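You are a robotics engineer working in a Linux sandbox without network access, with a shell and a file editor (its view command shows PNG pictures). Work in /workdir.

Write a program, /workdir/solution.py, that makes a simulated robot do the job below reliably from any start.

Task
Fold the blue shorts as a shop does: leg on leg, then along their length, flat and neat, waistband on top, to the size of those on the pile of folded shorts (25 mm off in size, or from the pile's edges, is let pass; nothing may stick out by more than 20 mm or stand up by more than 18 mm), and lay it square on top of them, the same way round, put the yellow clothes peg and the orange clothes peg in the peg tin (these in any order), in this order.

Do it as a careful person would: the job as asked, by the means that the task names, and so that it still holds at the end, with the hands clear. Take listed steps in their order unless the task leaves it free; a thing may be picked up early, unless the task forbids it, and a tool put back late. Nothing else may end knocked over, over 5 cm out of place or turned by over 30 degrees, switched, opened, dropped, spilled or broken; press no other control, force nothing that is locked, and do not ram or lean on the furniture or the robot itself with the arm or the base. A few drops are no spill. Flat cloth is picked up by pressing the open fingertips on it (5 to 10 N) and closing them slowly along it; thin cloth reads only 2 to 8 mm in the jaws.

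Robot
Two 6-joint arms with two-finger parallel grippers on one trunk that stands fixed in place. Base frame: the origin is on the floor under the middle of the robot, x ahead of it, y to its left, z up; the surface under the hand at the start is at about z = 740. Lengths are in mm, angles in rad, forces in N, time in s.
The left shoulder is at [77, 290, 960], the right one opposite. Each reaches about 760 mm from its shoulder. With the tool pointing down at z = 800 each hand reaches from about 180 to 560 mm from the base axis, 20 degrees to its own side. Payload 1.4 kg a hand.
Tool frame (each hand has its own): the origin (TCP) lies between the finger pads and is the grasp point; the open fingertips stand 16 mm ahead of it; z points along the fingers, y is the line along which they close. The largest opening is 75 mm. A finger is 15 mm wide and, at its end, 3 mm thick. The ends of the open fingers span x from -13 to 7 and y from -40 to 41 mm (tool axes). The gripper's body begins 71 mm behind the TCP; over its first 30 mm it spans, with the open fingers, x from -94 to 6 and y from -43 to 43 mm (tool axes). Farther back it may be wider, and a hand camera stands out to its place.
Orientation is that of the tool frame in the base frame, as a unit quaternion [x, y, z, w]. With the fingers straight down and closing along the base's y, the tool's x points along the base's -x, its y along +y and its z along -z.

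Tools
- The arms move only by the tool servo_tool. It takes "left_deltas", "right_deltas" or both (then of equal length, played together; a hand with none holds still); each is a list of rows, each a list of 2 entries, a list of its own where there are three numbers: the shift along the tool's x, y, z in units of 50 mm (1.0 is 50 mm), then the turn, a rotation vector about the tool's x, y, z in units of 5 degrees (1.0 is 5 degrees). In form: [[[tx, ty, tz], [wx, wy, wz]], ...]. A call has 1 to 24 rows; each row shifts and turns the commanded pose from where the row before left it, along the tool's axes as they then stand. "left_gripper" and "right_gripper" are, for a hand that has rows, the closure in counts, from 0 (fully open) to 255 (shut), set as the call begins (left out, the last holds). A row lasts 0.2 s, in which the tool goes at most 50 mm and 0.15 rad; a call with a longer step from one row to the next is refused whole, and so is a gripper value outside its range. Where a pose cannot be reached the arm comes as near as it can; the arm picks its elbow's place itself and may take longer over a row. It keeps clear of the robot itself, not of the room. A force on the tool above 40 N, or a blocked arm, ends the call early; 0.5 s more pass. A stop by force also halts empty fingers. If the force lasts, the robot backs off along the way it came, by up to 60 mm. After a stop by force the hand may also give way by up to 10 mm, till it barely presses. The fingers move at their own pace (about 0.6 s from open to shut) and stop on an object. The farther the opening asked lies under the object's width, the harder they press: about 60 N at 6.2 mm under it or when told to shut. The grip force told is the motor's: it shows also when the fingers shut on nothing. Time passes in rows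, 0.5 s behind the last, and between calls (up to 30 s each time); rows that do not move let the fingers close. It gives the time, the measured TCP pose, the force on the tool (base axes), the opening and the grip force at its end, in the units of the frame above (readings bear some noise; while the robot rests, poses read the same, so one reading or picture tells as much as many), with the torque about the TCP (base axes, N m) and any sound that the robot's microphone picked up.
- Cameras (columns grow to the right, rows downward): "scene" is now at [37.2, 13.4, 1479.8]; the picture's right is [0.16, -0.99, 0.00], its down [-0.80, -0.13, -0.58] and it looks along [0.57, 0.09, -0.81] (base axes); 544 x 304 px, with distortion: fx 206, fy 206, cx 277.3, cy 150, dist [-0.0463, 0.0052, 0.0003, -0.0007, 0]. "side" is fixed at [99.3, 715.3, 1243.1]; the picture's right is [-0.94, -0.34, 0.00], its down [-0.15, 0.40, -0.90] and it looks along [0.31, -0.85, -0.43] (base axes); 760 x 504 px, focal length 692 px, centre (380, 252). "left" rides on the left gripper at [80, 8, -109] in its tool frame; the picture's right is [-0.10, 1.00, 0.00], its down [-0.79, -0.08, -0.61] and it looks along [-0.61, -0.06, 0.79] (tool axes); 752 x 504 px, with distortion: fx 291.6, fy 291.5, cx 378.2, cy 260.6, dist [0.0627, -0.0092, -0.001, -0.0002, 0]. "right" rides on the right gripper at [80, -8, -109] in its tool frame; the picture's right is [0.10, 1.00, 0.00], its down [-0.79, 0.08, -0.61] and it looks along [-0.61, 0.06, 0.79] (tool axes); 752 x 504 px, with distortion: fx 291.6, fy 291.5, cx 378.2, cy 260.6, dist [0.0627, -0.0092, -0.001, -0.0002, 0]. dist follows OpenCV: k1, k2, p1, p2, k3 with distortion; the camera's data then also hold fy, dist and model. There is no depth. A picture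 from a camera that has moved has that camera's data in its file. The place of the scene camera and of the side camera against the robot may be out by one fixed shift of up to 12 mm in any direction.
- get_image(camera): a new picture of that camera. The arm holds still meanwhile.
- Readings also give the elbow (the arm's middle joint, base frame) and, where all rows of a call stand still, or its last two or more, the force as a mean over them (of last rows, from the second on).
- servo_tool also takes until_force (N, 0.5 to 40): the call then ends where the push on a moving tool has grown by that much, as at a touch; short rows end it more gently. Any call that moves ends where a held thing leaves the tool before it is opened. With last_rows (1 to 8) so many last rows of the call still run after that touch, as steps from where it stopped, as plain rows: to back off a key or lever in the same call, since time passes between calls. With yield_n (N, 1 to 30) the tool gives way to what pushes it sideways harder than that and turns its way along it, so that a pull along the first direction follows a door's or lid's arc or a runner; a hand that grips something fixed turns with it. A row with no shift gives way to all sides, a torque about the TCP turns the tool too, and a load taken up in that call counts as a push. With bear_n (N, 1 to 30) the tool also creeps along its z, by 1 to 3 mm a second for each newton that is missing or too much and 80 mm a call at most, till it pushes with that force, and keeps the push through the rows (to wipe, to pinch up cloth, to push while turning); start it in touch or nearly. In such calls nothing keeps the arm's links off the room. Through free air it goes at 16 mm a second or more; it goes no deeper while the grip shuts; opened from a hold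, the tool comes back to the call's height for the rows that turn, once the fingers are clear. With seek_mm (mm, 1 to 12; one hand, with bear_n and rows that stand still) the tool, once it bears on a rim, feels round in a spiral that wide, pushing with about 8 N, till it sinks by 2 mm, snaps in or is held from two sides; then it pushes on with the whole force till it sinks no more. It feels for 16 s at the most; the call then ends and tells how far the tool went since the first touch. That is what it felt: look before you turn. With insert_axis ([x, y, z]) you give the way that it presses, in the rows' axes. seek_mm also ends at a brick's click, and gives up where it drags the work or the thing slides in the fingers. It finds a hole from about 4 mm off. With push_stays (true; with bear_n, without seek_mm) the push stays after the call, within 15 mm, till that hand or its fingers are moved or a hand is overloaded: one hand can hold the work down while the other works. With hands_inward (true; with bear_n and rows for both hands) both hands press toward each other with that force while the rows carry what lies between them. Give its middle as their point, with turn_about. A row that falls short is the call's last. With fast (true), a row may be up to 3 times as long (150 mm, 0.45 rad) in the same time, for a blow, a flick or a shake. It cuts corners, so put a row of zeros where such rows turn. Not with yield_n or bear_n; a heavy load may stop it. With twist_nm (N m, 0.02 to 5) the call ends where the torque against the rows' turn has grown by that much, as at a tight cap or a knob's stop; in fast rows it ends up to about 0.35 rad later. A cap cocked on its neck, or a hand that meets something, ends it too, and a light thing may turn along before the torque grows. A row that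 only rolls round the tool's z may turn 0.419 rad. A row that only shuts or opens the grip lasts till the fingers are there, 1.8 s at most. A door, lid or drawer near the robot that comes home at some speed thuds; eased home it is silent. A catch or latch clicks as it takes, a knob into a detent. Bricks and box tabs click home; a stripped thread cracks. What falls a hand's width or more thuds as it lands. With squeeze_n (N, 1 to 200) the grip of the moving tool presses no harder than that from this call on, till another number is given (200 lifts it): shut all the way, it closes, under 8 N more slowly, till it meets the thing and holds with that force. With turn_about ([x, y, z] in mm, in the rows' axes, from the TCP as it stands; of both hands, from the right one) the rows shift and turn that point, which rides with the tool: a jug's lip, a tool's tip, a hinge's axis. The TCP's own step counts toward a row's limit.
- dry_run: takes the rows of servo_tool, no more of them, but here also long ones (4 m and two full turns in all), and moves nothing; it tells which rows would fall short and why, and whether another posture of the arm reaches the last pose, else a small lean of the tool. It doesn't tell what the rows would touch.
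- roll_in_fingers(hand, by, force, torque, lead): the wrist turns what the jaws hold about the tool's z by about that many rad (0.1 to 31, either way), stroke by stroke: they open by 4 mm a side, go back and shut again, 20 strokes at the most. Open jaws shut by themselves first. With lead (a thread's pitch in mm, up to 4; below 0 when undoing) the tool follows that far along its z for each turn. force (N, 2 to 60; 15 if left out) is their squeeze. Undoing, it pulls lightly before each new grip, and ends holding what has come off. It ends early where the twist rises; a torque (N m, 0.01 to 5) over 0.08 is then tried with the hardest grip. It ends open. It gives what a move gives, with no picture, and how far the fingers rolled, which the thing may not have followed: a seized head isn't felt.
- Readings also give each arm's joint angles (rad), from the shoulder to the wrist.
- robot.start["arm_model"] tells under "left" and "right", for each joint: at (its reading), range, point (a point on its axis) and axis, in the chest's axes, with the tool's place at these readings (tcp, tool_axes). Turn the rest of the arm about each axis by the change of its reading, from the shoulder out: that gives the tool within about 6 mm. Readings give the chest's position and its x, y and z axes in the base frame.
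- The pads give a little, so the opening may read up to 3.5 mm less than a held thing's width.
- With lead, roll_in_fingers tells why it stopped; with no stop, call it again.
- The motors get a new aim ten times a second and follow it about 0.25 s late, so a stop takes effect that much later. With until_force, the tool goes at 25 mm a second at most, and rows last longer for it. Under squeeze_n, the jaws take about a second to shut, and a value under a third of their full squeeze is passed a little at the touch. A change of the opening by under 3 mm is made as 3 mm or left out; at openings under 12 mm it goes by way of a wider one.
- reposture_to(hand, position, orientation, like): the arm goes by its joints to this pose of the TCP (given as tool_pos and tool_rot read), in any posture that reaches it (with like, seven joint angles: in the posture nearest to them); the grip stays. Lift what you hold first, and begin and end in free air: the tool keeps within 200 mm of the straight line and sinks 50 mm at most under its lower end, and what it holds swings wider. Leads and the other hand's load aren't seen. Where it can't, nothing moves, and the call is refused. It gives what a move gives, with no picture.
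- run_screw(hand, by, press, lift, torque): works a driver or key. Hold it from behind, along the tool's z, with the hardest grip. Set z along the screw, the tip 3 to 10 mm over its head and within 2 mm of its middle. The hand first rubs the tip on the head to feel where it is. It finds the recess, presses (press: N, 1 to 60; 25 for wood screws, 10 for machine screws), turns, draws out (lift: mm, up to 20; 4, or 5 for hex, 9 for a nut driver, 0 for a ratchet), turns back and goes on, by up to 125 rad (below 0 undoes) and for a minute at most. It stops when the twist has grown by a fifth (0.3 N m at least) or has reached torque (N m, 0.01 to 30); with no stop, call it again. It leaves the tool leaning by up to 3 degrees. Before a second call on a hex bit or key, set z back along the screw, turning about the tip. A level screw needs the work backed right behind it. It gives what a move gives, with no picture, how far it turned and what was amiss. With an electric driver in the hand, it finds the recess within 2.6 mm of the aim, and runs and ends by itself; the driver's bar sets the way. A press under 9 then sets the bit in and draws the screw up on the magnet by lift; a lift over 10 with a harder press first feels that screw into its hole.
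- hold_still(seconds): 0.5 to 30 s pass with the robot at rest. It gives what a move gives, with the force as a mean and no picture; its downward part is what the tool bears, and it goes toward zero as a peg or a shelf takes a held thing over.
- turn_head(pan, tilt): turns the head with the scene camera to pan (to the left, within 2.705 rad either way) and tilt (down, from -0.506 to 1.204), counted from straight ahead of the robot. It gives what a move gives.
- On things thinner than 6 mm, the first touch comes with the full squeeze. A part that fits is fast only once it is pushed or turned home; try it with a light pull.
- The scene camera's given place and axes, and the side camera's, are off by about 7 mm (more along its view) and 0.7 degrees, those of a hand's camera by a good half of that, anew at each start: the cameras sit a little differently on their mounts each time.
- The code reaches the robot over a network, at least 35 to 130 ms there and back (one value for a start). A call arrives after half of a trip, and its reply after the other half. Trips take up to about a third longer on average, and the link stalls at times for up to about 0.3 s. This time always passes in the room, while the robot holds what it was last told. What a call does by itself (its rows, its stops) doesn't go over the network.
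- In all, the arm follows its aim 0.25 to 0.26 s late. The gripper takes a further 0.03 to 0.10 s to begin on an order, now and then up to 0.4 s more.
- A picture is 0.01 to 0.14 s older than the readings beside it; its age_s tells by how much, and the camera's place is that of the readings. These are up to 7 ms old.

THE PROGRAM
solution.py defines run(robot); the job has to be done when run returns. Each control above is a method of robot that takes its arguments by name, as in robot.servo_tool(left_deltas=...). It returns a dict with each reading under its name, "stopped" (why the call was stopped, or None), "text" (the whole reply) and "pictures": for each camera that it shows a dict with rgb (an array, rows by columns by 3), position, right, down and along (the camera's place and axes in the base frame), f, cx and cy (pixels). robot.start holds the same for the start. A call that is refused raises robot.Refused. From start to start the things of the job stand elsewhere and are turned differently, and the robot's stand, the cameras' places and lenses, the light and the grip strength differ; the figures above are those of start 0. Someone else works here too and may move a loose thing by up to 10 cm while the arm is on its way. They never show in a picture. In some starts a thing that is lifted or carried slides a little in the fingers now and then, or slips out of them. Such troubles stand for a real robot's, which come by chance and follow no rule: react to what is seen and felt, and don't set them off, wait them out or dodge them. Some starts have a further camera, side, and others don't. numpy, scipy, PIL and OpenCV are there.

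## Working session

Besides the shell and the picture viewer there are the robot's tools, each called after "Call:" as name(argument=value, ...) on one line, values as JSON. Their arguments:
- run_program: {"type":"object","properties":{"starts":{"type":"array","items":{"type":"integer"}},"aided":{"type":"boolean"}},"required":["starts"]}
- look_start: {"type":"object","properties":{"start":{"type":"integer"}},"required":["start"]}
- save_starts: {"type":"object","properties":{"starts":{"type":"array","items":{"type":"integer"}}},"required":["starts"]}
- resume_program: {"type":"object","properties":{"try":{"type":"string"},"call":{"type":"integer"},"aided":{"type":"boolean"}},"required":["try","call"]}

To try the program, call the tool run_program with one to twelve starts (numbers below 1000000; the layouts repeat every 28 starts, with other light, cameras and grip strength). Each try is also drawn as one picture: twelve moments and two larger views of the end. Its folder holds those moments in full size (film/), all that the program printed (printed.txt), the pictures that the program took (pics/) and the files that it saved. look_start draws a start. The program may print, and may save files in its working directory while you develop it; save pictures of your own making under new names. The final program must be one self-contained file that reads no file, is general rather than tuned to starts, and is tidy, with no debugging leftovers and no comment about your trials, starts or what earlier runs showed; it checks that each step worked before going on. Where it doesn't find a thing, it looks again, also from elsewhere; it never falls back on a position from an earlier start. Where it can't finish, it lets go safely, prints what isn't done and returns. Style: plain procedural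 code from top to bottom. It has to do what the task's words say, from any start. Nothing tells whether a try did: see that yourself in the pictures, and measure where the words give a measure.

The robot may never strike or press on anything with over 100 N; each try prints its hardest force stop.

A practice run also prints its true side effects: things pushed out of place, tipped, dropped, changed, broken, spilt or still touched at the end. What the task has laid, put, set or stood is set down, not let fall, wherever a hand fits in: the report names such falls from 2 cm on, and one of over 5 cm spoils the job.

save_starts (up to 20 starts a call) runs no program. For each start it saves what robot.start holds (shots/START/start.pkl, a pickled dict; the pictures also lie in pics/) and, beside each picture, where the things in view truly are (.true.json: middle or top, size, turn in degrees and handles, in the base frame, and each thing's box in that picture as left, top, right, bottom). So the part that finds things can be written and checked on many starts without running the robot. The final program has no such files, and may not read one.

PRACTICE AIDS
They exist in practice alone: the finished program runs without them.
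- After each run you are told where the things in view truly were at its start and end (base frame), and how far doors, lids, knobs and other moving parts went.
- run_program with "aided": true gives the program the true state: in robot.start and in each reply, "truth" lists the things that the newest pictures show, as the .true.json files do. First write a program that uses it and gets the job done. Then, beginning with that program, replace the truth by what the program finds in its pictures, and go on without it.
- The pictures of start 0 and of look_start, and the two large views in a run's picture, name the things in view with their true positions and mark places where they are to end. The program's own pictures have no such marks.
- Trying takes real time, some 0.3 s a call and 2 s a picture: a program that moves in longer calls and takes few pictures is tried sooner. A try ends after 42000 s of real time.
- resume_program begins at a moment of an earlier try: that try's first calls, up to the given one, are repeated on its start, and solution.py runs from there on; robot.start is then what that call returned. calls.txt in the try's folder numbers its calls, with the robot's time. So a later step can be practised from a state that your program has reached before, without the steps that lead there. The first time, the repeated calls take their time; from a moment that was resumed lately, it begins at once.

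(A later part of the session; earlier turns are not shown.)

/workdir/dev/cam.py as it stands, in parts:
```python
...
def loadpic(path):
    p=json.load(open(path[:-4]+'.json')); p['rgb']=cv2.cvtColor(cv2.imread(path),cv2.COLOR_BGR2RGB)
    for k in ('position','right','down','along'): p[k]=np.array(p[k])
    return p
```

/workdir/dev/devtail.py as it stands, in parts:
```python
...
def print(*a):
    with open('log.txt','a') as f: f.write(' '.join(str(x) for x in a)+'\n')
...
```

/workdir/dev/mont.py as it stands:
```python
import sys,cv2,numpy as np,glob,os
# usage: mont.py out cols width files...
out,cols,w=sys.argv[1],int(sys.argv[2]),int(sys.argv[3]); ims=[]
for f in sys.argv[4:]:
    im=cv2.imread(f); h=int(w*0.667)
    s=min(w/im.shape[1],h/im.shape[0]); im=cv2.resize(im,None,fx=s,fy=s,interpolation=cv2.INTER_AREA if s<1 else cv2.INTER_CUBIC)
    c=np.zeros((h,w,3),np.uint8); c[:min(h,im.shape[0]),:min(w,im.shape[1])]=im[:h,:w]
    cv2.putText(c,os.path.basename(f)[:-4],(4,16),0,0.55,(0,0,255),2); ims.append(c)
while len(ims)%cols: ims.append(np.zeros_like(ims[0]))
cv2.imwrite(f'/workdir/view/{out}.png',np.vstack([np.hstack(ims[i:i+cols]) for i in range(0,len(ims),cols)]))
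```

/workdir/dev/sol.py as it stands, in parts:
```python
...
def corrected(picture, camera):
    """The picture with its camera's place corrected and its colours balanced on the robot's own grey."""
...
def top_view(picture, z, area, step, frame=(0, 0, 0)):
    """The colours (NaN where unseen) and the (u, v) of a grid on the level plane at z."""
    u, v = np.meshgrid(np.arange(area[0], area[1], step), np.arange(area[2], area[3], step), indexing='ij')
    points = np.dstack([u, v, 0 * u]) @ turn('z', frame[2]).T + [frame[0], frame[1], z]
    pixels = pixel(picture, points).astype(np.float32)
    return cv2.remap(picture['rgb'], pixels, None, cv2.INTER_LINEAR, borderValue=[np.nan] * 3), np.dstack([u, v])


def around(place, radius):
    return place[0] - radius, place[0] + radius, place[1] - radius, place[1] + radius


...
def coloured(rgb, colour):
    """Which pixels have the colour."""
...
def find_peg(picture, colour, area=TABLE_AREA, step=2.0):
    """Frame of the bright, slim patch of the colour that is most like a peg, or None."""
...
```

View /workdir/runs/046_start627/film.png

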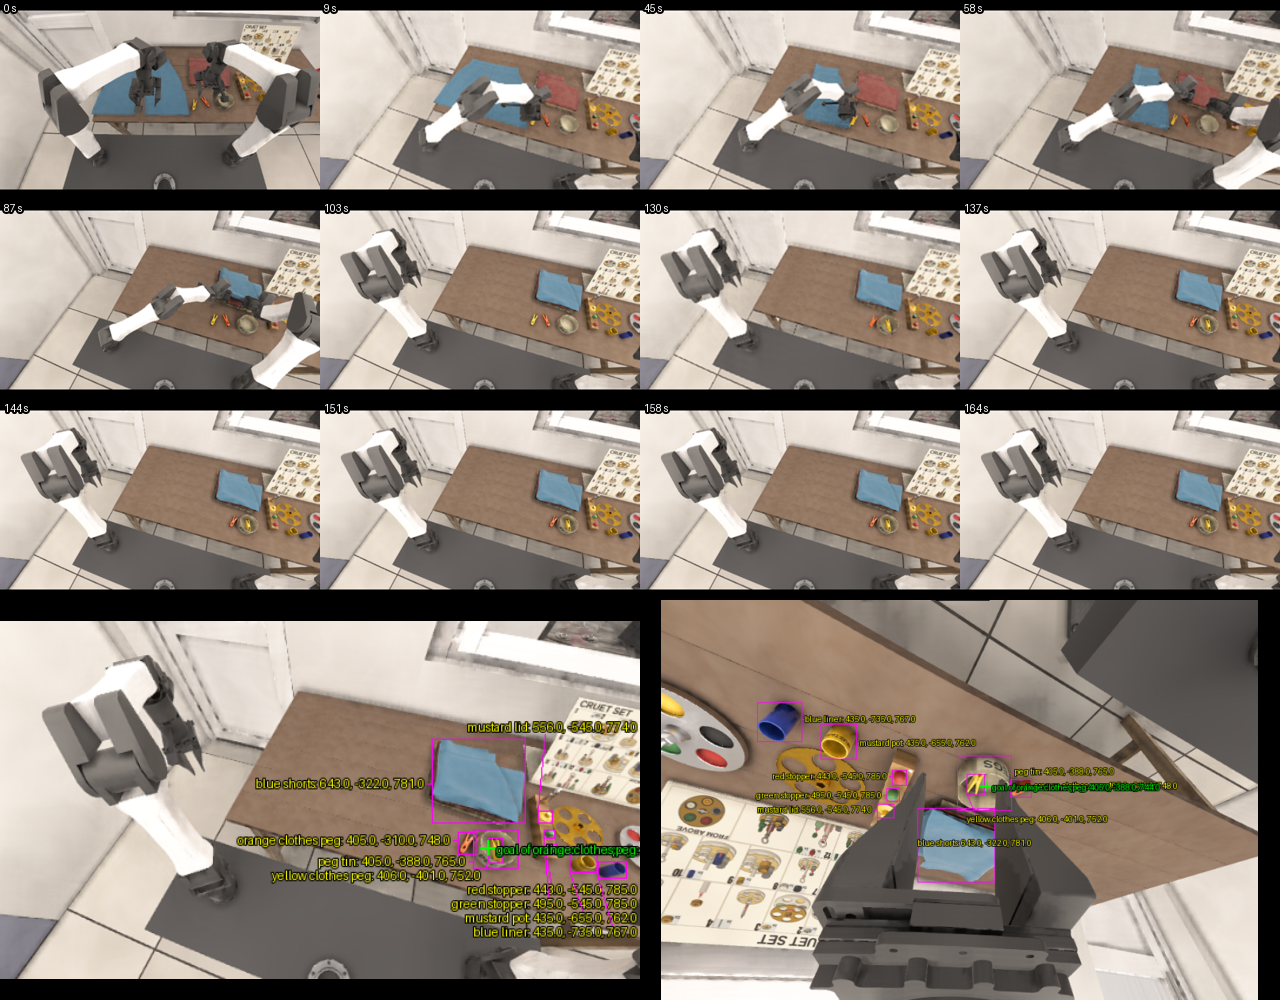

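```bash
cd /workdir; ls runs/046_start627/pics/*right.png | tail -17 | xargs -n1 basename | tr '\n' ' '; f=$(ls runs/046_start627/pics/*right.png | tail -15 | head -9); python dev/mont.py a 3 520 $f
```

```text
062_right.png 067_right.png 102_right.png 104_right.png 109_right.png 114_right.png 121_right.png 130_right.png 132_right.png 141_right.png 143_right.png 152_right.png 154_right.png 163_right.png 165_right.png 174_right.png 176_right.png 
```

View /workdir/view/a.png

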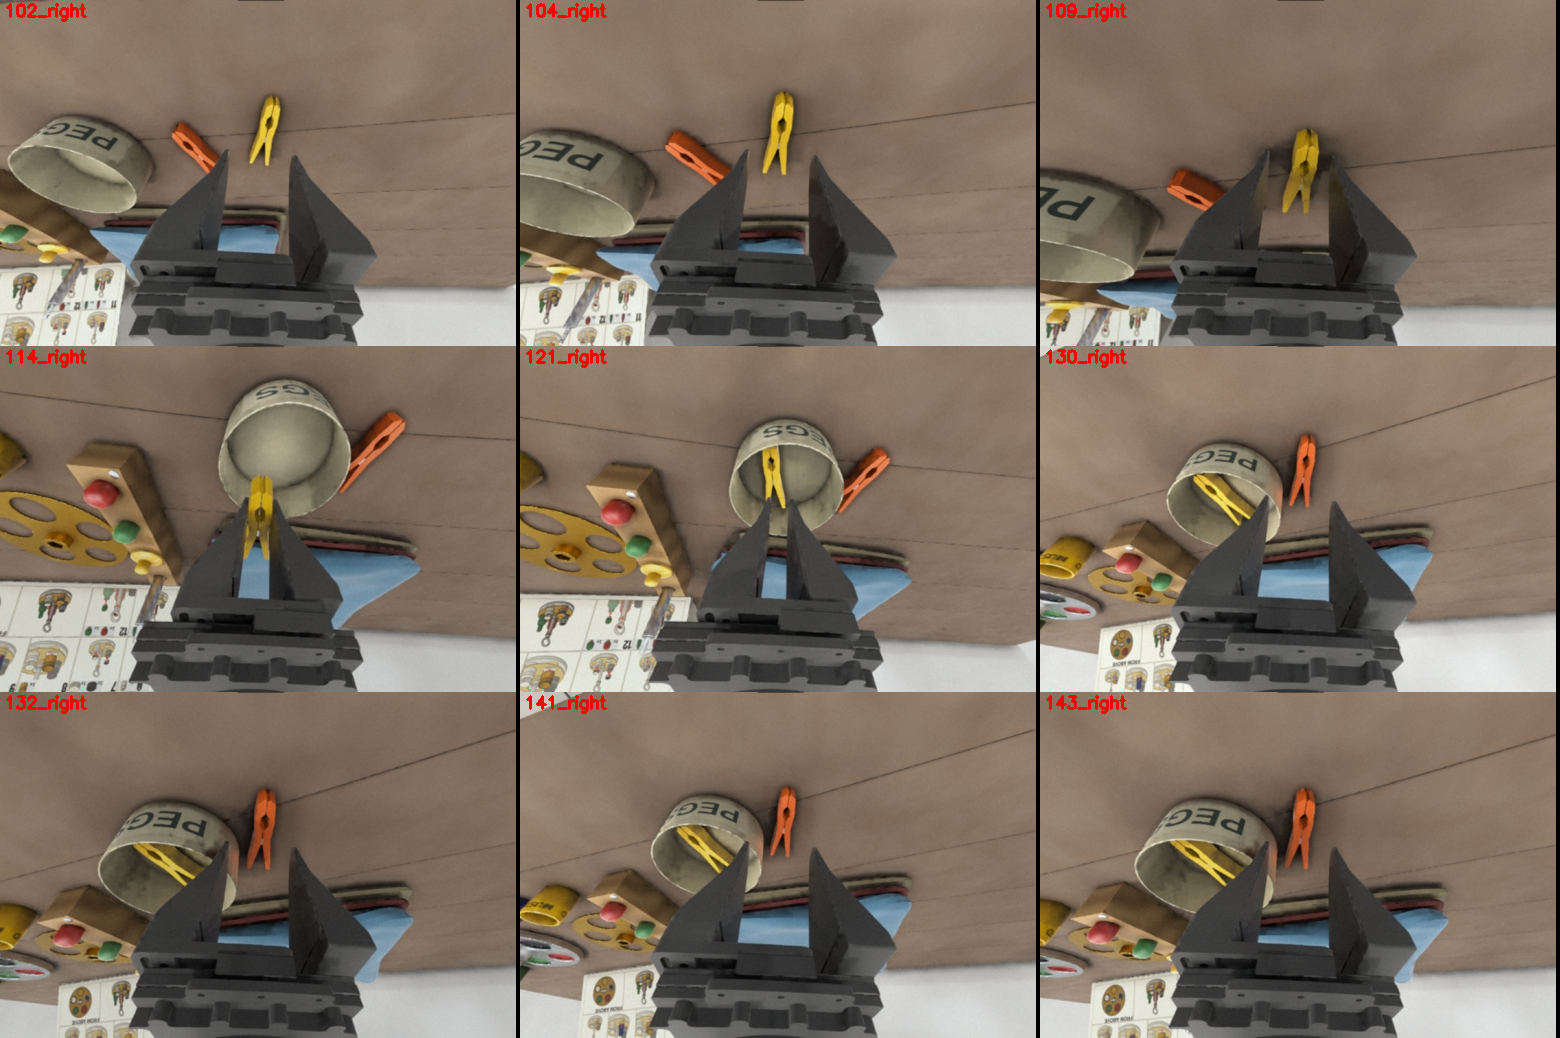

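```bash
cd /workdir/dev; cat lay.py; cat dat.py; for s in 620 637 635 618; do echo "== $s"; sed -n '/^pile/,/On the pile/p' ../runs/046_start$s/log.txt | cut -c1-220; done
```

```text
"""lay.py out run starts: top views at the first lay-out measurement and at the end, with the true points"""
import sys,re,ast,glob,numpy as np,cv2,cam,top,sol as S
out,run=sys.argv[1:3]; ims=[]
for s in sys.argv[3:]:
    pile,err,t=top.info(run,s); fs=top.scenes(run,s)
    hand=[f for f in sorted(glob.glob(f'/workdir/runs/{run}_start{s}/pics/*_right.png'))][2]
    fs=[f for f in fs if f>hand]
    tp=np.array(re.findall(r'^pile .* true \[(.*?)\]',t,re.M)[0].split(),float)
    reps=re.findall(r'REP top (\S+) (\[.*\])\n +box (\[\[.*?\]\])',t)
    for f,r in ((fs[1],reps[0]),(fs[len(reps)],reps[-1])):
        area=(-80,380,-400,80); res=1.25
        im=top.view(f,pile,err,res,area=area)
        for k,c in ((1,(0,255,0)),(2,(255,0,255))):
            for u,v,z in ast.literal_eval(r[k])[:5 if k==1 else 4]: cv2.circle(im,(int((area[3]-v)/res),int((area[1]-u)/res)),3,c,1)
        cv2.putText(im,s+' '+f.split('/')[-1][:3],(4,16),0,0.6,(255,255,0),2); ims.append(im)
top.tile(out,ims,4)
"""dataset: per run the final packet's edges (scene picture, pile frame), the applied hand errors and the pictures used"""
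import sys,re,ast,glob,pickle,numpy as np,cv2,cam,top,sol as S,sk
np.set_printoptions(precision=1,suppress=True,linewidth=220)
def load(f,camera,err):
    S.state['camera error']={camera:np.array(err,float)}; return S.corrected(cam.loadpic(f),camera)
def line(x,y):
    k=np.ones(len(x),bool)
    for _ in range(4):
        p=np.polyfit(x[k],y[k],1); r=y-np.polyval(p,x); k=abs(r)<max(3,2*np.median(abs(r)))
    return p
def edges(pic,pile):
    rgb,uv=S.top_view(pic,788,(-80,420,-420,120),1.0,pile); b=cv2.morphologyEx(S.coloured(rgb,'blue'),cv2.MORPH_OPEN,np.ones((5,5)))>0; u,v=uv[:,0,0],uv[0,:,1]
    L=np.where(b,v,-420).max(1); k=(u>40)&(u<235); pl=line(u[k],L[k])
    N=np.where(b,u[:,None],420).min(0); k=(v<pl[1]-25)&(v>pl[1]-255); pn=line(v[k],N[k])
    F=np.where(b,u[:,None],-80).max(0); l=np.polyval(pl,260); k=(v<l-45)&(v>l-160); pf=line(v[k],F[k])
    return pl,pn,pf
if __name__=='__main__':
    R=sk.rows(sys.argv[1:]); out=[]
    for r in R:
        d=f"/workdir/runs/{r['run']}_start{r['s']}"; t=open(d+'/log.txt').read()
        reps=re.findall(r'REP top (\S+) (\[.*\])\n +box (\[\[.*?\]\])',t); ls=re.findall(r'^Laid out: waistband at (\d+) \(least (\d+)\), left edge at (-?\d+)',t,re.M)
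        rs=sorted(glob.glob(d+'/pics/*_right.png'))[1:]; lf=sorted(glob.glob(d+'/pics/*_left.png'))[1:]; sc=top.scenes(r['run'],r['s'])
        nr=len(re.findall('locate right red',t)); nb=len(re.findall('locate right blue',t))
        r['pics']=dict(rightred=rs[nr-1],rightblue=rs[nr+nb-1],leftblue=lf[-1],leftred=lf[-1-len(re.findall('locate left blue',t[t.index('halved'):]))])
        r['pics']['halved']=[f for f in sc if f<rs[0]][-1]; after=[f for f in sc if f>r['pics']['rightblue']]
        r['pics']['laid']=after[1]; r['pics']['final']=after[len(reps)]
        r['mount']=np.array(re.findall(r'mount \[(.*?)\]',t)[-1].split(),float)
        r['reps']=[(float(a),np.array(ast.literal_eval(b)),np.array(ast.literal_eval(c))) for a,b,c in reps]; r['laid']=np.array(ls,float)
        r['down']=[sk.A(x) for x in re.findall(r'\| . \[(.*?)\]',re.findall(r'^sag.*',t[:t.index('\nrelease')],re.M)[-1])]
        r['rel']=[sk.A(x) for x in re.findall(r'\| . \[(.*?)\]',re.findall(r'^release.*',t,re.M)[0])]
        r['tpile']=np.array(re.findall(r'^pile .* true \[(.*?)\]',t,re.M)[0].split(),float)
        r['edges']=pl,pn,pf=edges(load(r['pics']['final'],'scene',r['err']),r['pile']); out.append(r)
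        h=[S.within(r['pile'],p) for p in r['rel']]; hs=(h[0][0]-h[1][0])/(h[0][1]-h[1][1])
        r['handskew']=hs; r['h']=h
        print(r['run'],r['s'],'L%-2d'%(r['s']%28),'deg: left %5.1f near %5.1f far %5.1f hands %5.1f'%tuple(np.degrees([pl[0],-pn[0],-pf[0],-hs])),'| near u %4.0f (hands %3.0f) left v0 %4.0f (hand %3.0f) far u %4.0f'%(np.polyval(pn,-135),(h[0][0]+h[1][0])/2,np.polyval(pl,20),h[0][1],np.polyval(pf,-100)),'| red',r['E']['leftred'][:3],r['E']['rightred'][:3],'n',len(ls))
    pickle.dump(out,open('dat.pkl','wb'))
== 620
pile [ 374.4 -119.2   -2. ] true [ 373.6 -117.2   -2. ]
halved [206.8 211.3  -2.3] scene err [-2.4 -5.7 -0.1]
    true top 766.0 [[195, -101, 742], [198, -99, 755], [676, 6, 758], [679, 2, 748], [682, 192, 754]]
  locate left red True [-6. -4. -9.] [-1.7  1.2 -3.8] [67]
  locate right red True [-9.  2.  7.] [ 0.7  1.2 -0.1] [113]
  locate left red True [ -7.  -8. -11.] [-2.2  2.8 -3.3] [67, 28]
  locate right red True [-9.  5.  6.] [ 0.9  1.9 -0.9] [113, 52]
  locate left blue True [-2. -6.  1.] [-0.9 -0.3 -6.3] [379]
  locate right blue True [-1.  3.  1.] [ 0.2  2.4 -2.1] [402]
press t=69 | l [417 162 745] d=[-9 -3 21] Fz=20 w=74.6 | r [412 -43 748] d=[ 7  3 24] Fz=10 w=74.9
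pinch t=76 | l [443 156 746] d=[17 -9 22] Fz=14 w=7.0 | r [420 -33 748] d=[15 12 24] Fz=8 w=8.3
hang t=80 | l [ 383   61 1045] d=[-18   0 -34] Fz=-4 w=6.4 | r [ 398 -148 1082] d=[ -2  10 -13] Fz=-2 w=8.0
  grips [ -24.1 -247.1]
pile [ 375.2 -118.    -2.1] true [ 373.6 -117.2   -2. ]
sag t=82 | l [ 460 -147 1038] d=[-13  -1 -47] Fz=-1 w=6.4 | r [ 466 -360 1070] d=[  0  10 -15] Fz=2 w=6.1
   ?? [[65.56, 0.12], [31.88, 0.08]] []
   dry every row is in reach
sag t=89 | l [ 386 -149  811] d=[-16   0 -31] Fz=-3 w=6.1 | r [ 396 -361  808] d=[ 3 11 -9] Fz=-3 w=5.1
    REP top 832.0 [[222, -270, 774], [197, -271, 774], [282, -195, 791], [299, -179, 772], [286, -7, 797]]
        box [[30, -277, 809], [299, -179, 772], [286, -4, 788], [-2, -14, 832], [127, -130, 786]] 0.3 {}
Laid out: waistband at 288 (least 284), left edge at 0.
sag t=91 | l [ 380 -151  808] d=[-13  -2  -6] Fz=2 w=6.1 | r [ 374 -365  798] d=[10  7  6] Fz=5 w=5.1
sag t=92 | l [ 377 -149  802] d=[-13  -3  -5] Fz=3 w=6.1 | r [ 368 -362  794] d=[10  7  7] Fz=3 w=5.1
release t=94 | l [ 376 -146  794] d=[-14  -1  -7] Fz=2 w=22.1 | r [ 365 -366  791] d=[8 2 7] Fz=0 w=22.1
    REP top 804.0 [[205, -278, 774], [184, -277, 775], [264, -210, 791], [282, -193, 778], [278, -20, 795]]
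        box [[-10, -274, 792], [205, -278, 774], [278, -16, 787], [-19, -11, 797], [113, -135, 781]] 0.31 {}
On the pile: waistband at 278 (least 276), left edge at -10.
== 637
pile [ 471.4 -113.8    2.9] true [ 466.6 -113.9    2. ]
halved [299.8 195.7   0.6] scene err [-6.2 -0.4 -2.5]
    true top 771.0 [[302, -119, 742], [310, -105, 758], [774, 9, 756], [781, 4, 748], [775, 192, 756]]
  locate left red True [ 2. -2. -7.] [-3.7  1.2 -0.5] [62]
  locate right red True [-1. 11.  1.] [-1.8  0.7  0.2] [121]
  locate left red True [-5. -4.  1.] [-4.8  4.8  2.1] [62, 49]
  locate right red True [-1. 17.  1.] [-1.9  2.7 -2. ] [121, 54]
  locate left blue True [ 1. -3. -4.] [-2.  3. -2.] [407]
  locate right blue True [-1. 11.  3.] [-0.8  4.3 -2.3] [530]
press t=70 | l [503 164 747] d=[ 6  0 23] Fz=8 w=75.0 | r [516 -50 753] d=[ 6  2 29] Fz=7 w=74.7
pinch t=77 | l [512 158 748] d=[15 -7 24] Fz=6 w=6.5 | r [521 -43 753] d=[11 10 34] Fz=10 w=6.3
hang t=80 | l [ 487   55 1062] d=[ -8  -2 -33] Fz=-4 w=6.1 | r [ 511 -146 1077] d=[ -1  11 -11] Fz=3 w=6.1
  grips [ -21.6 -244.6]
pile [ 470.7 -113.7    3.1] true [ 466.6 -113.9    2. ]
sag t=83 | l [ 563 -132 1058] d=[ -9  -1 -27] Fz=-2 w=5.9 | r [ 586 -339 1072] d=[  3  14 -13] Fz=2 w=5.9
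   dry every row is in reach
sag t=90 | l [ 498 -142  814] d=[ -3  -2 -15] Fz=-3 w=5.5 | r [ 515 -349  806] d=[  3  14 -10] Fz=-3 w=5.9
    REP top 826.0 [[222, -289, 780], [210, -265, 774], [279, -197, 791], [294, -188, 771], [292, -12, 797]]
        box [[47, -283, 789], [222, -289, 780], [294, -11, 787], [25, -8, 823], [137, -133, 785]] 0.29 {}
Laid out: waistband at 290 (least 288), left edge at -4.
sag t=91 | l [ 483 -146  804] d=[ 3 -5  6] Fz=-0 w=5.5 | r [ 498 -354  799] d=[11  9  6] Fz=-2 w=5.9
sag t=92 | l [ 477 -142  796] d=[ 2 -5  4] Fz=-2 w=5.5 | r [ 491 -352  796] d=[12  8  8] Fz=-2 w=5.9
release t=94 | l [ 477 -140  794] d=[ 1 -3  6] Fz=-1 w=21.7 | r [ 486 -354  794] d=[ 8  6 10] Fz=2 w=21.9
    REP top 799.0 [[206, -294, 781], [195, -270, 774], [261, -199, 792], [276, -191, 778], [275, -13, 794]]
        box [[-4, -269, 788], [206, -294, 781], [276, -12, 784], [-2, -9, 781], [121, -133, 781]] 0.31 {}
On the pile: waistband at 276 (least 272), left edge at -4.
== 635
pile [494.1 -75.9  -2.5] true [496.6 -70.2  -2. ]
halved [258.6 262.5  -2.2] scene err [ 8.5 -6.3 -0.3]
    true top 765.0 [[250, -55, 742], [249, -43, 759], [725, 64, 756], [732, 56, 748], [732, 247, 752]]
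  locate left red True [-9. -8.  6.] [-1.2 -2.1 -0.9] [60]
  locate right red True [ -2.   6. -15.] [-3.4  0.7  3.6] [96]
  locate left red True [-16. -12.   8.] [-2.8  0.6  2.1] [60, 46]
  locate right red True [ -0.  11. -16.] [-3.7  2.5  1.8] [96, 61]
  locate left blue True [ 0. -3. -0.] [-4.  -2.2 -0.3] [388]
  locate right blue True [ -0.  -3. -10.] [-3.   4.3  4. ] [493]
press t=62 | l [465 224 745] d=[ 6  1 21] Fz=9 w=74.9 | r [463  12 744] d=[-1  2 20] Fz=6 w=74.9
pinch t=70 | l [471 222 744] d=[12 -1 20] Fz=7 w=8.2 | r [469  20 744] d=[ 5  9 29] Fz=8 w=5.9
hang t=73 | l [ 435  114 1071] d=[ -7   1 -27] Fz=-4 w=7.3 | r [ 458  -77 1075] d=[-1 10 -9] Fz=2 w=5.3
  grips [ -18.8 -241.8]
pile [492.5 -75.9  -2. ] true [496.6 -70.2  -2. ]
sag t=76 | l [ 583 -101 1060] d=[-10  -2 -25] Fz=-1 w=6.3 | r [ 585 -306 1073] d=[  2  16 -12] Fz=2 w=5.3
   dry every row is in reach
sag t=82 | l [ 516 -108  812] d=[ -5  -5 -15] Fz=-2 w=5.9 | r [ 517 -314  805] d=[ 6 11 -9] Fz=-4 w=5.0
    REP top 832.0 [[221, -288, 764], [197, -270, 774], [266, -171, 796], [275, -166, 777], [244, 18, 777]]
        box [[13, -263, 817], [221, -288, 764], [244, 18, 777], [18, -4, 827], [121, -131, 788]] 0.28 {}
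Laid out: waistband at 258 (least 250), left edge at 16.
sag t=84 | l [ 518 -107  806] d=[-12  -8   8] Fz=2 w=5.9 | r [ 502 -315  793] d=[8 6 1] Fz=-4 w=5.0
sag t=84 | l [ 525 -106  800] d=[-12 -11   9] Fz=3 w=5.9 | r [ 501 -313  793] d=[8 4 4] Fz=-1 w=5.0
release t=86 | l [ 530 -101  797] d=[-6 -8 11] Fz=3 w=22.1 | r [ 497 -312  791] d=[5 3 5] Fz=1 w=22.1
    REP top 817.0 [[207, -298, 770], [184, -277, 774], [256, -183, 794], [267, -179, 777], [249, 6, 782]]
        box [[207, -298, 770], [249, 6, 782], [15, -3, 801], [-9, -261, 785], [115, -131, 783]] 0.3 {}
On the pile: waistband at 256 (least 252), left edge at 6.
== 618
pile [434.  -21.    4.6] true [436.8 -25.7   5. ]
halved [253.6 306.8   0.2] scene err [ -5.5 -21.6  -6.1]
    true top 766.0 [[261, -10, 742], [252, -3, 759], [727, 112, 757], [738, 120, 748], [730, 302, 759]]
  locate left red True [ -8.  -2. -14.] [-1.6  0.4 -1.1] [64]
  locate right red True [-14.   8.  11.] [2.2 1.8 3.2] [116]
  locate left red True [-12.  -4. -10.] [-1.7  3.   0.8] [64, 49]
  locate right red True [-14.  10.  12.] [1.9 2.3 3.1] [116, 51]
  locate left blue True [ 0. -3. -1.] [-1.8 -1.  -4.2] [410]
  locate right blue True [ 0. 10. -0.] [1.7 2.4 1.8] [373]
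press t=64 | l [460 276 746] d=[ 8  1 22] Fz=11 w=74.6 | r [468  64 748] d=[ 5  5 24] Fz=6 w=74.6
pinch t=71 | l [473 273 746] d=[21 -2 22] Fz=9 w=9.7 | r [475  75 748] d=[12 16 33] Fz=7 w=7.2
hang t=75 | l [ 433  170 1054] d=[-10  -4 -27] Fz=-4 w=9.1 | r [ 448  -32 1095] d=[-2 17 -7] Fz=2 w=7.0
  grips [ -16.9 -239.9]
pile [434.  -18.4   4.8] true [436.8 -25.7   5. ]
sag t=78 | l [ 522  -37 1056] d=[-13  -7 -29] Fz=-2 w=8.4 | r [ 552 -234 1069] d=[ -1  18 -16] Fz=2 w=6.7
   dry every row is in reach
sag t=84 | l [460 -51 819] d=[ -3 -10 -12] Fz=-4 w=7.9 | r [ 484 -249  810] d=[ 3 15 -8] Fz=-4 w=6.6
    REP top 842.0 [[201, -298, 776], [186, -292, 773], [258, -204, 786], [286, -172, 774], [275, -16, 796]]
        box [[24, -268, 807], [201, -298, 776], [276, -3, 783], [25, -3, 826], [124, -131, 788]] 0.29 {}
Laid out: waistband at 278 (least 274), left edge at 2.
sag t=86 | l [456 -49 809] d=[  3 -10  15] Fz=2 w=7.9 | r [ 474 -249  803] d=[12 12 12] Fz=2 w=6.6
sag t=87 | l [452 -48 802] d=[  4 -11  15] Fz=3 w=7.9 | r [ 469 -248  802] d=[15 12 17] Fz=3 w=6.6
release t=88 | l [451 -46 796] d=[ 4 -8 15] Fz=4 w=21.8 | r [ 460 -255  791] d=[ 9  5 12] Fz=2 w=21.6
    REP top 808.0 [[197, -301, 773], [184, -298, 773], [250, -207, 784], [278, -176, 776], [270, -20, 796]]
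        box [[-14, -264, 777], [197, -301, 773], [272, -7, 783], [-1, -6, 786], [116, -132, 781]] 0.31 {}
On the pile: waistband at 272 (least 268), left edge at 0.
```

```bash
cd /workdir/dev; python lay.py a 046 620 637 635 618 616 642
```

```text
(no output)
```

View /workdir/view/a.png

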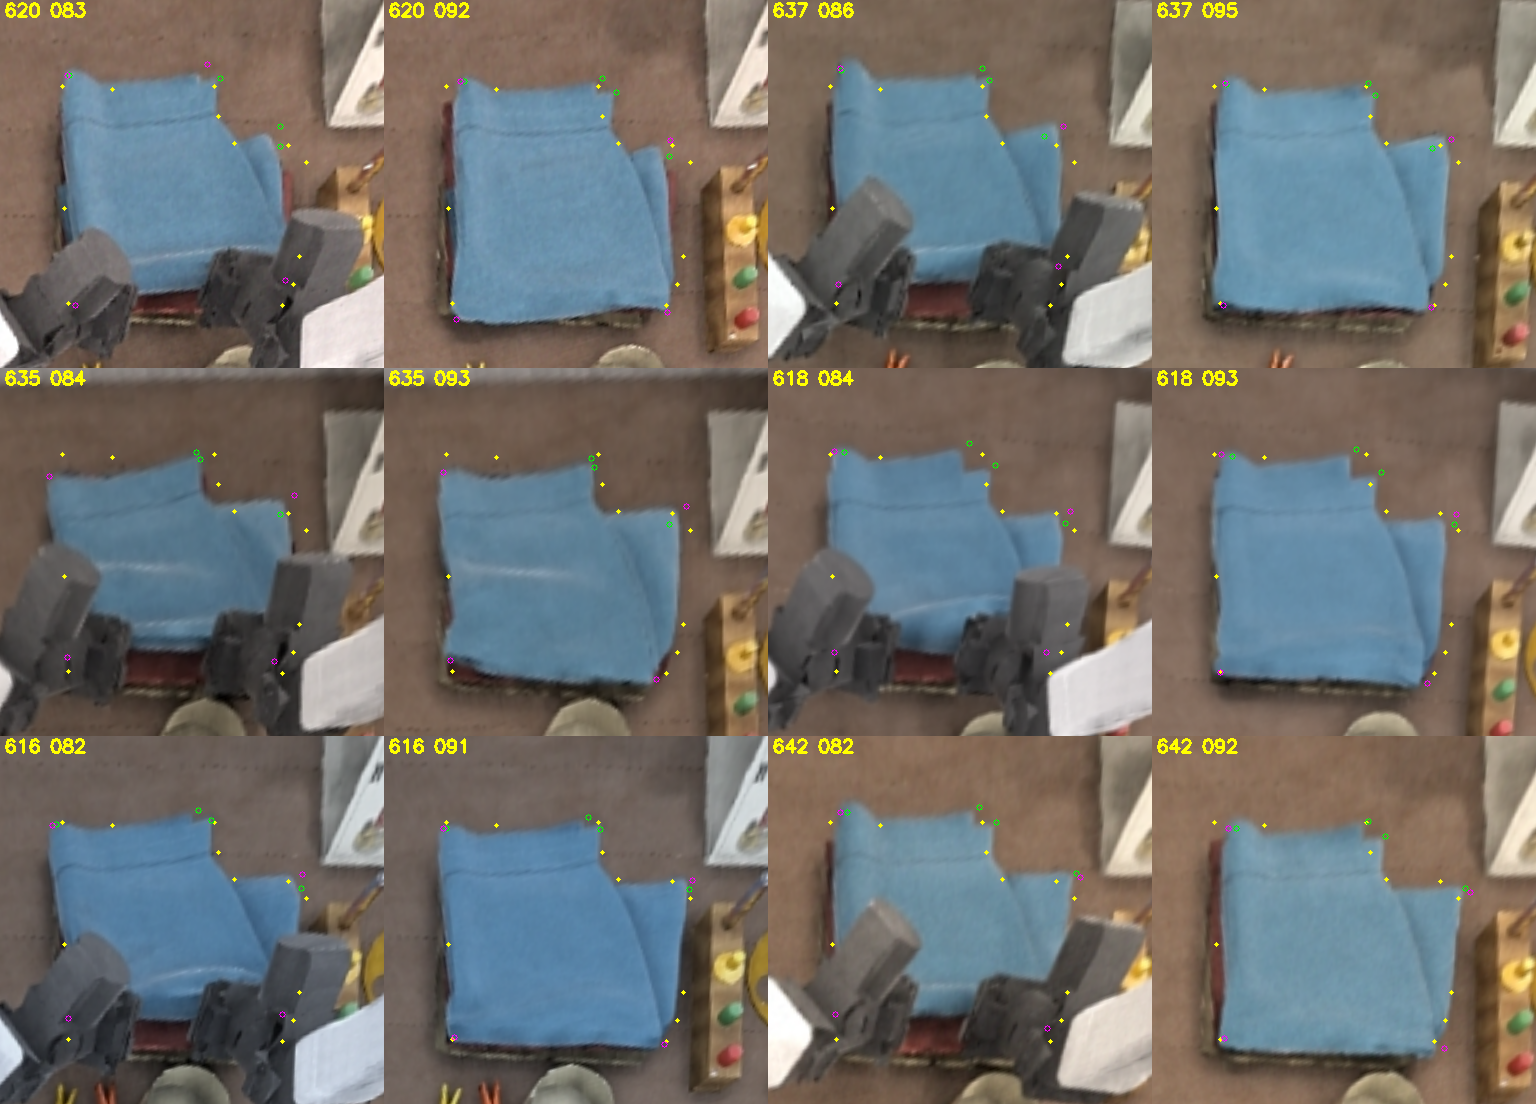

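```bash
cd /workdir/dev; cat sk.py; python sk.py 034 046
```

```text
"""sk.py runs: skew of the packet against the hands' located errors"""
import sys,re,glob,ast,numpy as np
A=lambda x:np.array(x.split(),float)
def rows(runs):
    out=[]
    for d in sorted(sum([glob.glob(f'/workdir/runs/{a}_start*') for a in runs],[])):
        run,s=d.split('/')[-1].split('_start')
        try:
            t=open(d+'/log.txt').read(); m=re.search(r'^halved \[(.*?)\] scene err \[(.*?)\]\n +true top \S+ (.*)',t,re.M); t2=t[m.end():t.index('\nhang')]
            c=np.array(ast.literal_eval(re.search(r'REP top \S+ (\[.*\])',t).group(1)),float)
        except Exception: continue
        if len(re.findall('^pinch',t2,re.M))>1: continue
        E={h+k:np.concatenate([A(x) for x in re.findall(rf'locate {h} {k} \w+ \[(.*?)\] \[(.*?)\]',t2)[-1]]) for h in ('left','right') for k in ('red','blue')}
        P=[A(x) for x in re.findall(r'\| . \[(.*?)\]',re.search(r'^pinch.*',t2,re.M).group(0))]
        P0=[A(x) for x in re.findall(r'\| . \[(.*?)\]',re.search(r'^press.*',t2,re.M).group(0))]
        N=[A(x) for x in re.findall(r'\| . \[(.*?)\]',re.findall(r'^sag.*',t,re.M)[1])]
        out.append(dict(run=run,s=int(s),c=c,E=E,P=P,P0=P0,N=N,frame=A(m.group(1)),err=A(m.group(2)),true=np.array(ast.literal_eval(m.group(3)),float),pile=A(re.search(r'^pile \[(.*?)\]',t,re.M).group(1))))
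    return out
if __name__=='__main__':
    import sol as S
    for r in sorted(rows(sys.argv[1:]),key=lambda r:r['s']%28):
        c=r['c']; w=lambda f,p:S.within(f,p)[0]
        print(r['run'],r['s'],'L%-2d'%(r['s']%28),'neck-waist %3d neckv %3d waist %3d hem %3d'%(c[4,0]-c[2:4,0].mean(),c[4,1],c[2:4,0].mean(),c[0,0]),
          '| press u %3d %3d pinch %3d %3d near %2d %2d'%(*[w(r['frame'],p) for p in r['P0']+r['P']],*[w(r['pile'],p) for p in r['N']]),'| blue x %3d %3d red x %3d %3d'%tuple(r['E'][k][0] for k in ('leftblue','rightblue','leftred','rightred')))
046 616 L0  neck-waist -11 neckv   9 waist 280 hem 207 | press u 208 212 pinch 221 218 near 26 31 | blue x  -2  -1 red x -10 -12
034 561 L1  neck-waist -15 neckv  -1 waist 281 hem 216 | press u 208 207 pinch 214 206 near 28 31 | blue x   5   2 red x  -1   5
046 618 L2  neck-waist   3 neckv -16 waist 272 hem 201 | press u 206 213 pinch 219 220 near 23 31 | blue x   0   0 red x -12 -14
046 620 L4  neck-waist  -4 neckv  -7 waist 290 hem 222 | press u 212 215 pinch 238 222 near 12 30 | blue x  -2  -1 red x  -7  -9
034 566 L6  neck-waist -15 neckv   9 waist 285 hem 205 | press u 210 206 pinch 225 206 near 27 28 | blue x   4  -2 red x   2  -8
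046 624 L8  neck-waist   9 neckv -22 waist 275 hem 204 | press u 207 212 pinch 219 218 near 28 31 | blue x   1   1 red x   2   5
034 569 L9  neck-waist -25 neckv  13 waist 281 hem 191 | press u 209 207 pinch 221 209 near 34 28 | blue x   7   5 red x   1   2
046 625 L9  neck-waist   5 neckv -16 waist 274 hem 191 | press u 210 211 pinch 230 219 near 25 31 | blue x   2   2 red x -14   7
034 570 L10 neck-waist   1 neckv -21 waist 288 hem 177 | press u 213 210 pinch 224 216 near 30 36 | blue x   1   1 red x -22 -17
034 598 L10 neck-waist -32 neckv   5 waist 298 hem  94 | press u 210 203 pinch 220 205 near 30 34 | blue x -11  20 red x -15   5
046 626 L10 neck-waist   3 neckv  -7 waist 286 hem 217 | press u 204 213 pinch 217 215 near 28 27 | blue x   0  -1 red x  -9 -10
034 571 L11 neck-waist  -6 neckv  -3 waist 289 hem 199 | press u 210 208 pinch 218 211 near 38 35 | blue x -17   1 red x   4  -3
034 599 L11 neck-waist -12 neckv  -5 waist 295 hem 187 | press u 208 207 pinch 213 204 near 38 38 | blue x  -9  -2 red x   2  -2
046 627 L11 neck-waist   8 neckv -27 waist 285 hem 222 | press u 207 213 pinch 218 216 near 36 33 | blue x  -2   0 red x   1   2
034 572 L12 neck-waist  -6 neckv -11 waist 295 hem 183 | press u 208 206 pinch 227 214 near 31 31 | blue x   0  -1 red x -14 -15
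046 629 L13 neck-waist  -4 neckv   6 waist 280 hem 219 | press u 206 211 pinch 218 215 near 24 32 | blue x  -2   0 red x  -8   7
034 576 L16 neck-waist   8 neckv -30 waist 275 hem 190 | press u 209 207 pinch 217 213 near 32 29 | blue x -12  -1 red x  -6   5
046 632 L16 neck-waist -10 neckv   7 waist 293 hem 223 | press u 205 212 pinch 212 226 near 25 34 | blue x  -3  -1 red x   4   2
046 635 L19 neck-waist -26 neckv  18 waist 270 hem 221 | press u 207 213 pinch 213 219 near 23 33 | blue x   0   0 red x -16   0
034 581 L21 neck-waist  33 neckv -62 waist 285 hem 204 | press u 209 204 pinch 215 212 near 32 30 | blue x  13  -6 red x -13   2
046 637 L21 neck-waist   5 neckv -12 waist 286 hem 222 | press u 202 213 pinch 211 218 near 25 31 | blue x   1  -1 red x  -5  -1
034 586 L26 neck-waist -17 neckv  16 waist 291 hem 218 | press u 210 209 pinch 215 212 near 30 31 | blue x -10  -7 red x  -1 -19
034 614 L26 neck-waist  -5 neckv  -7 waist 293 hem 210 | press u 209 207 pinch 213 211 near 29 29 | blue x   1  -8 red x   5  -9
046 642 L26 neck-waist   3 neckv -19 waist 281 hem 208 | press u 207 212 pinch 216 215 near 29 30 | blue x  -1  -1 red x  -6 -12
```

```bash
cd /workdir/dev; cat mkh.py; echo ----; cat r5.py; echo ----; cat h2.py | head -40; grep -h "Laid out" ../runs/046_*/log.txt; sed -n 44,80p ../runs/046_start635/calls.txt | tr '\n' ';'
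```

```text
"""mkh.py run start: print a literal of the state at the hang"""
import sys,re,numpy as np,cam,half,sol as S
from scipy.spatial.transform import Rotation as R
run,s=sys.argv[1:3]; t=open(f'/workdir/runs/{run}_start{s}/log.txt').read(); A=lambda x:np.array(x.split(),float)
m=re.search(r'^halved \[(.*?)\] scene err \[(.*?)\]',t,re.M); err=A(m.group(2)); t2=t[m.end():t.index('\nhang')]
S.state['camera error']={'scene':err}
frame,_,edge=S.find_halved_shorts(S.corrected(cam.loadpic(half.halved(run,s)[1]),'scene')); L=S.within(frame,edge)
frame=np.array([*S.point(frame,0,np.median(L[(abs(L[:,0]-225)<25)&(L[:,1]>-100),1]),0)[:2],frame[2]])
E={c:{h:[A(x).tolist() for x in re.findall(rf'locate {h} {c} \w+ \[(.*?)\] \[(.*?)\]',t2)[-1]] for h in S.HANDS} for c in ('red','blue')}
S.state['hand error']={h:(np.array(E['red'][h][0]),R.from_rotvec(E['red'][h][1],degrees=True).as_matrix()) for h in S.HANDS}
S.state['grips']={'left':-25,'right':-242}
tilt=next((k for k in (15,20,25,30) if S.reachable('right',S.as_read('right',S.holding(frame,S.FOLD_U,835,0,k)['right']))),35)
g=A(re.search(r'grips \[(.*?)\]',t).group(1)).tolist(); pile=A(re.search(r'^pile \[(.*?)\]',t,re.M).group(1)).tolist()
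print('H=',dict(frame=frame.round(1).tolist(),E=E,tilt=tilt,grips=g,pile=pile,err=err.tolist()))
----


# ---- resume harness: from the hang
def set_errors(c): state['hand error']={h:(np.array(H['E'][c][h][0]),Rotation.from_rotvec(H['E'][c][h][1],degrees=True).as_matrix()) for h in HANDS}
def begin(robot):
    state.update({'robot': _Dry(robot), 'reading': robot.hold_still(seconds=0.5), 'head': HEAD_VIEWS[0],
                  'camera error': {camera: np.zeros(3) for camera in ('scene', *HANDS)}})
    state['camera error']['scene']=np.array(H['err']); state['grips']=dict(zip(HANDS,H['grips'])); state['sag']={h:np.zeros(3) for h in HANDS}
    set_errors('blue'); p=holding(np.array(H['frame'])-[0,110,0],FOLD_U,1090,45,H['tilt']-15)
    state['aim']={h:as_read(h,p[h]) for h in HANDS}; set_errors('red'); _st('hang'); look('scene')
    return np.array(H['pile'])
def again(pile):
    state['sag'] = {hand: sag * [0, 1, 0] for hand, sag in state['sag'].items()}
    carry([over_pile(pile, 40, 900, 70), over_pile(pile, 40, 1080, 85)], 35)
def run(robot):
    global LONG_SWING
    try:
        pile=begin(robot); print('reach',within(pile, over_pile(pile, 220, 962, 85)[LEFT][0]))
        for k,sw in enumerate(VARIANTS):
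            if k: again(pile)
            LONG_SWING=sw; print('VARIANT',sw); lay_out(pile); print('   seen',measure_waistband(*blue_over_pile(pile)))
    except Exception: print(traceback.format_exc())
----

K={57.4: ([-2.7, 7.7, 18.7], [2.4, -1.8, 0.0]), 55.2: ([10.3, 5.2, 9.4], [-0.5, 2.2, 0.0]), 50.3: ([-1.6, -9.1, -5.9], [2.7, -0.9, 0.0]), 53.5: ([2.2, 13.3, 10.9], [0.8, 2.3, 0.0]), 51.4: ([-1.6, -0.2, -3.1], [-3.4, -1.1, 0.0])}
def run(robot):
    err,mount=K[min(K,key=lambda t:abs(t-robot.start['time_s']))]
    state.update({'robot': robot, 'reading': robot.start, 'head': HEAD_VIEWS[0],
                  'camera error': dict(scene=np.array(err),left=np.array(mount),right=np.zeros(3)),
                  'hand error': {hand: (np.zeros(3), np.eye(3)) for hand in HANDS}})
    state['aim'] = {hand: read(hand) for hand in HANDS}
    pic=look('scene'); pile=find_pile(pic)[0]; frame,_,edge=find_halved_shorts(pic)
    local = within(frame, edge)
    fold = np.median(local[(abs(local[:, 0] - 225) < 25) & (local[:, 1] > -100), 1])
    frame = np.array([*point(frame, 0, fold, 0)[:2], frame[2]])
    state['grips'] = {LEFT: -25, RIGHT: -242}; state['sag'] = {hand: np.zeros(3) for hand in HANDS}
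    def shots(poses,width,step=100):
        go(poses,step,grip=width); set_fingers(HANDS,width)
        for h in HANDS: robot.get_image(camera=h)
    P=over_pile(pile,20,890,50,0); P2=dict(P); P2[LEFT]=(P[LEFT][0]+[0,65,0],P[LEFT][1]); P2[RIGHT]=(P[RIGHT][0]+[-40,0,-20],P[RIGHT][1])
    shots(P2,10); shots(P,10); shots(over_pile(pile,20,815,50,0),10,30)
    go(P,100)
    tilt = next((t for t in (15, 20, 25, 30) if reachable(RIGHT, holding(frame, FOLD_U, 835, 0, t)[RIGHT])), 35)
    for z in (900,835,785): shots(holding(frame, FOLD_U, z, 0, tilt),75,100 if z>850 else 30)
Laid out: waistband at 276 (least 272), left edge at 14.
Laid out: waistband at 278 (least 274), left edge at 2.
Laid out: waistband at 288 (least 284), left edge at 0.
Laid out: waistband at 280 (least 280), left edge at -6.
Laid out: waistband at 278 (least 276), left edge at -4.
Laid out: waistband at 290 (least 286), left edge at -2.
Laid out: waistband at 286 (least 284), left edge at -8.
Laid out: waistband at 278 (least 276), left edge at 6.
Laid out: waistband at 286 (least 284), left edge at 10.
Laid out: waistband at 258 (least 250), left edge at 16.
Laid out: waistband at 290 (least 288), left edge at -4.
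Laid out: waistband at 287 (least 284), left edge at -6.
44 49.6 s get_image;45 52.4 s servo_tool;46 53.2 s servo_tool;47 53.2 s get_image;48 53.5 s get_image;49 54.6 s servo_tool;50 55.3 s servo_tool;51 55.4 s get_image;52 55.7 s get_image;53 56.8 s servo_tool;54 58.1 s servo_tool;55 58.9 s servo_tool;56 58.9 s get_image;57 59.3 s get_image;58 61.2 s servo_tool;59 62.3 s servo_tool;60 63.1 s servo_tool;61 68.2 s servo_tool;62 69.5 s servo_tool;63 71.2 s servo_tool;64 73.2 s servo_tool;65 73.3 s get_image;66 76.0 s servo_tool;67 77.6 s servo_tool;68 77.7 s dry_run;69 79.4 s servo_tool;70 82.3 s servo_tool;71 82.3 s get_image;72 83.5 s servo_tool;73 84.4 s servo_tool;74 85.2 s servo_tool;75 86.1 s servo_tool;76 87.7 s servo_tool;77 88.8 s servo_tool;78 91.5 s servo_tool;79 91.6 s get_image;80 91.7 s get_image;
```

```bash
cd /workdir/dev; cat cam.py | head -30; python - <<'P'
import numpy as np,cam,cv2,sol as S
S.state['camera error']={'right':np.zeros(3)}
for n in (130,132):
    p=S.corrected(cam.loadpic(f'/workdir/runs/046_start627/pics/{n}_right.png'),'right')
    print(S.find_peg(p,'orange',S.around((405,-315),100),1.0))
    rgb,xy=S.top_view(p,749,S.around((405,-315),100),1.0)
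    m=S.coloured(rgb,'orange'); t=S.coloured(rgb,'table')
    im=np.nan_to_num(rgb).clip(0,255).astype(np.uint8)[...,::-1]
    cv2.imwrite(f'/tmp/p{n}.png',cv2.resize(np.hstack([im,np.dstack([t*255,m*255,m*255])])[::-1,::-1],None,fx=2,fy=2))
cv2.imwrite('/workdir/view/a.png',np.vstack([cv2.imread(f'/tmp/p{n}.png') for n in (130,132)]))
P
```

```text
import numpy as np, cv2, pickle, json, glob
def project(p, P):
    P=np.asarray(P,float); d=P-np.asarray(p['position'])
    x=d@np.asarray(p['right']); y=d@np.asarray(p['down']); z=d@np.asarray(p['along'])
    zz=np.where(z>1,z,np.nan)
    x=x/zz; y=y/zz
    if 'dist' in p:
        k1,k2,p1,p2,k3=p['dist']; r2=x*x+y*y
        g=1+k1*r2+k2*r2*r2+k3*r2**3
        g=np.where(r2<3.2,g,np.nan)
        x,y=x*g+2*p1*x*y+p2*(r2+2*x*x), y*g+p1*(r2+2*y*y)+2*p2*x*y
    return np.stack([p['f']*x+p['cx'], p.get('fy',p['f'])*y+p['cy']],-1)
def ortho(p, z=742, x0=100,x1=950,y0=-600,y1=750,res=1.0):
    X,Y=np.meshgrid(np.arange(x1,x0,-res),np.arange(y1,y0,-res),indexing='ij')
    uv=project(p,np.stack([X,Y,np.full_like(X,z)],-1)).astype(np.float32)
    uv=np.nan_to_num(uv,nan=-10)
    return cv2.remap(p['rgb'],uv[...,0],uv[...,1],cv2.INTER_CUBIC)
def grid(im,x0=100,x1=950,y0=-600,y1=750,res=1.0,step=100):
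    im=im.copy()
    for x in range(int(np.ceil(x0/step)*step),int(x1),step):
        r=int((x1-x)/res); cv2.line(im,(0,r),(12,r),(255,255,0),1); cv2.putText(im,str(x),(14,r+4),0,0.4,(255,255,0),1)
        for y in range(int(np.ceil(y0/step)*step),int(y1),step):
            c=int((y1-y)/res); cv2.drawMarker(im,(c,r),(255,255,0),cv2.MARKER_CROSS,5,1)
    for y in range(int(np.ceil(y0/step)*step),int(y1),step):
        c=int((y1-y)/res); cv2.putText(im,str(y),(c-12,12),0,0.4,(255,255,0),1)
    return im
def load(i): return pickle.load(open(f'/workdir/shots/{i}/start.pkl','rb'))
def truth(i):
    T={}
    for f in glob.glob(f'/workdir/shots/{i}/pics/*.true.json'):
[ 405.97644409 -318.62732674  -27.53831204]
None
```

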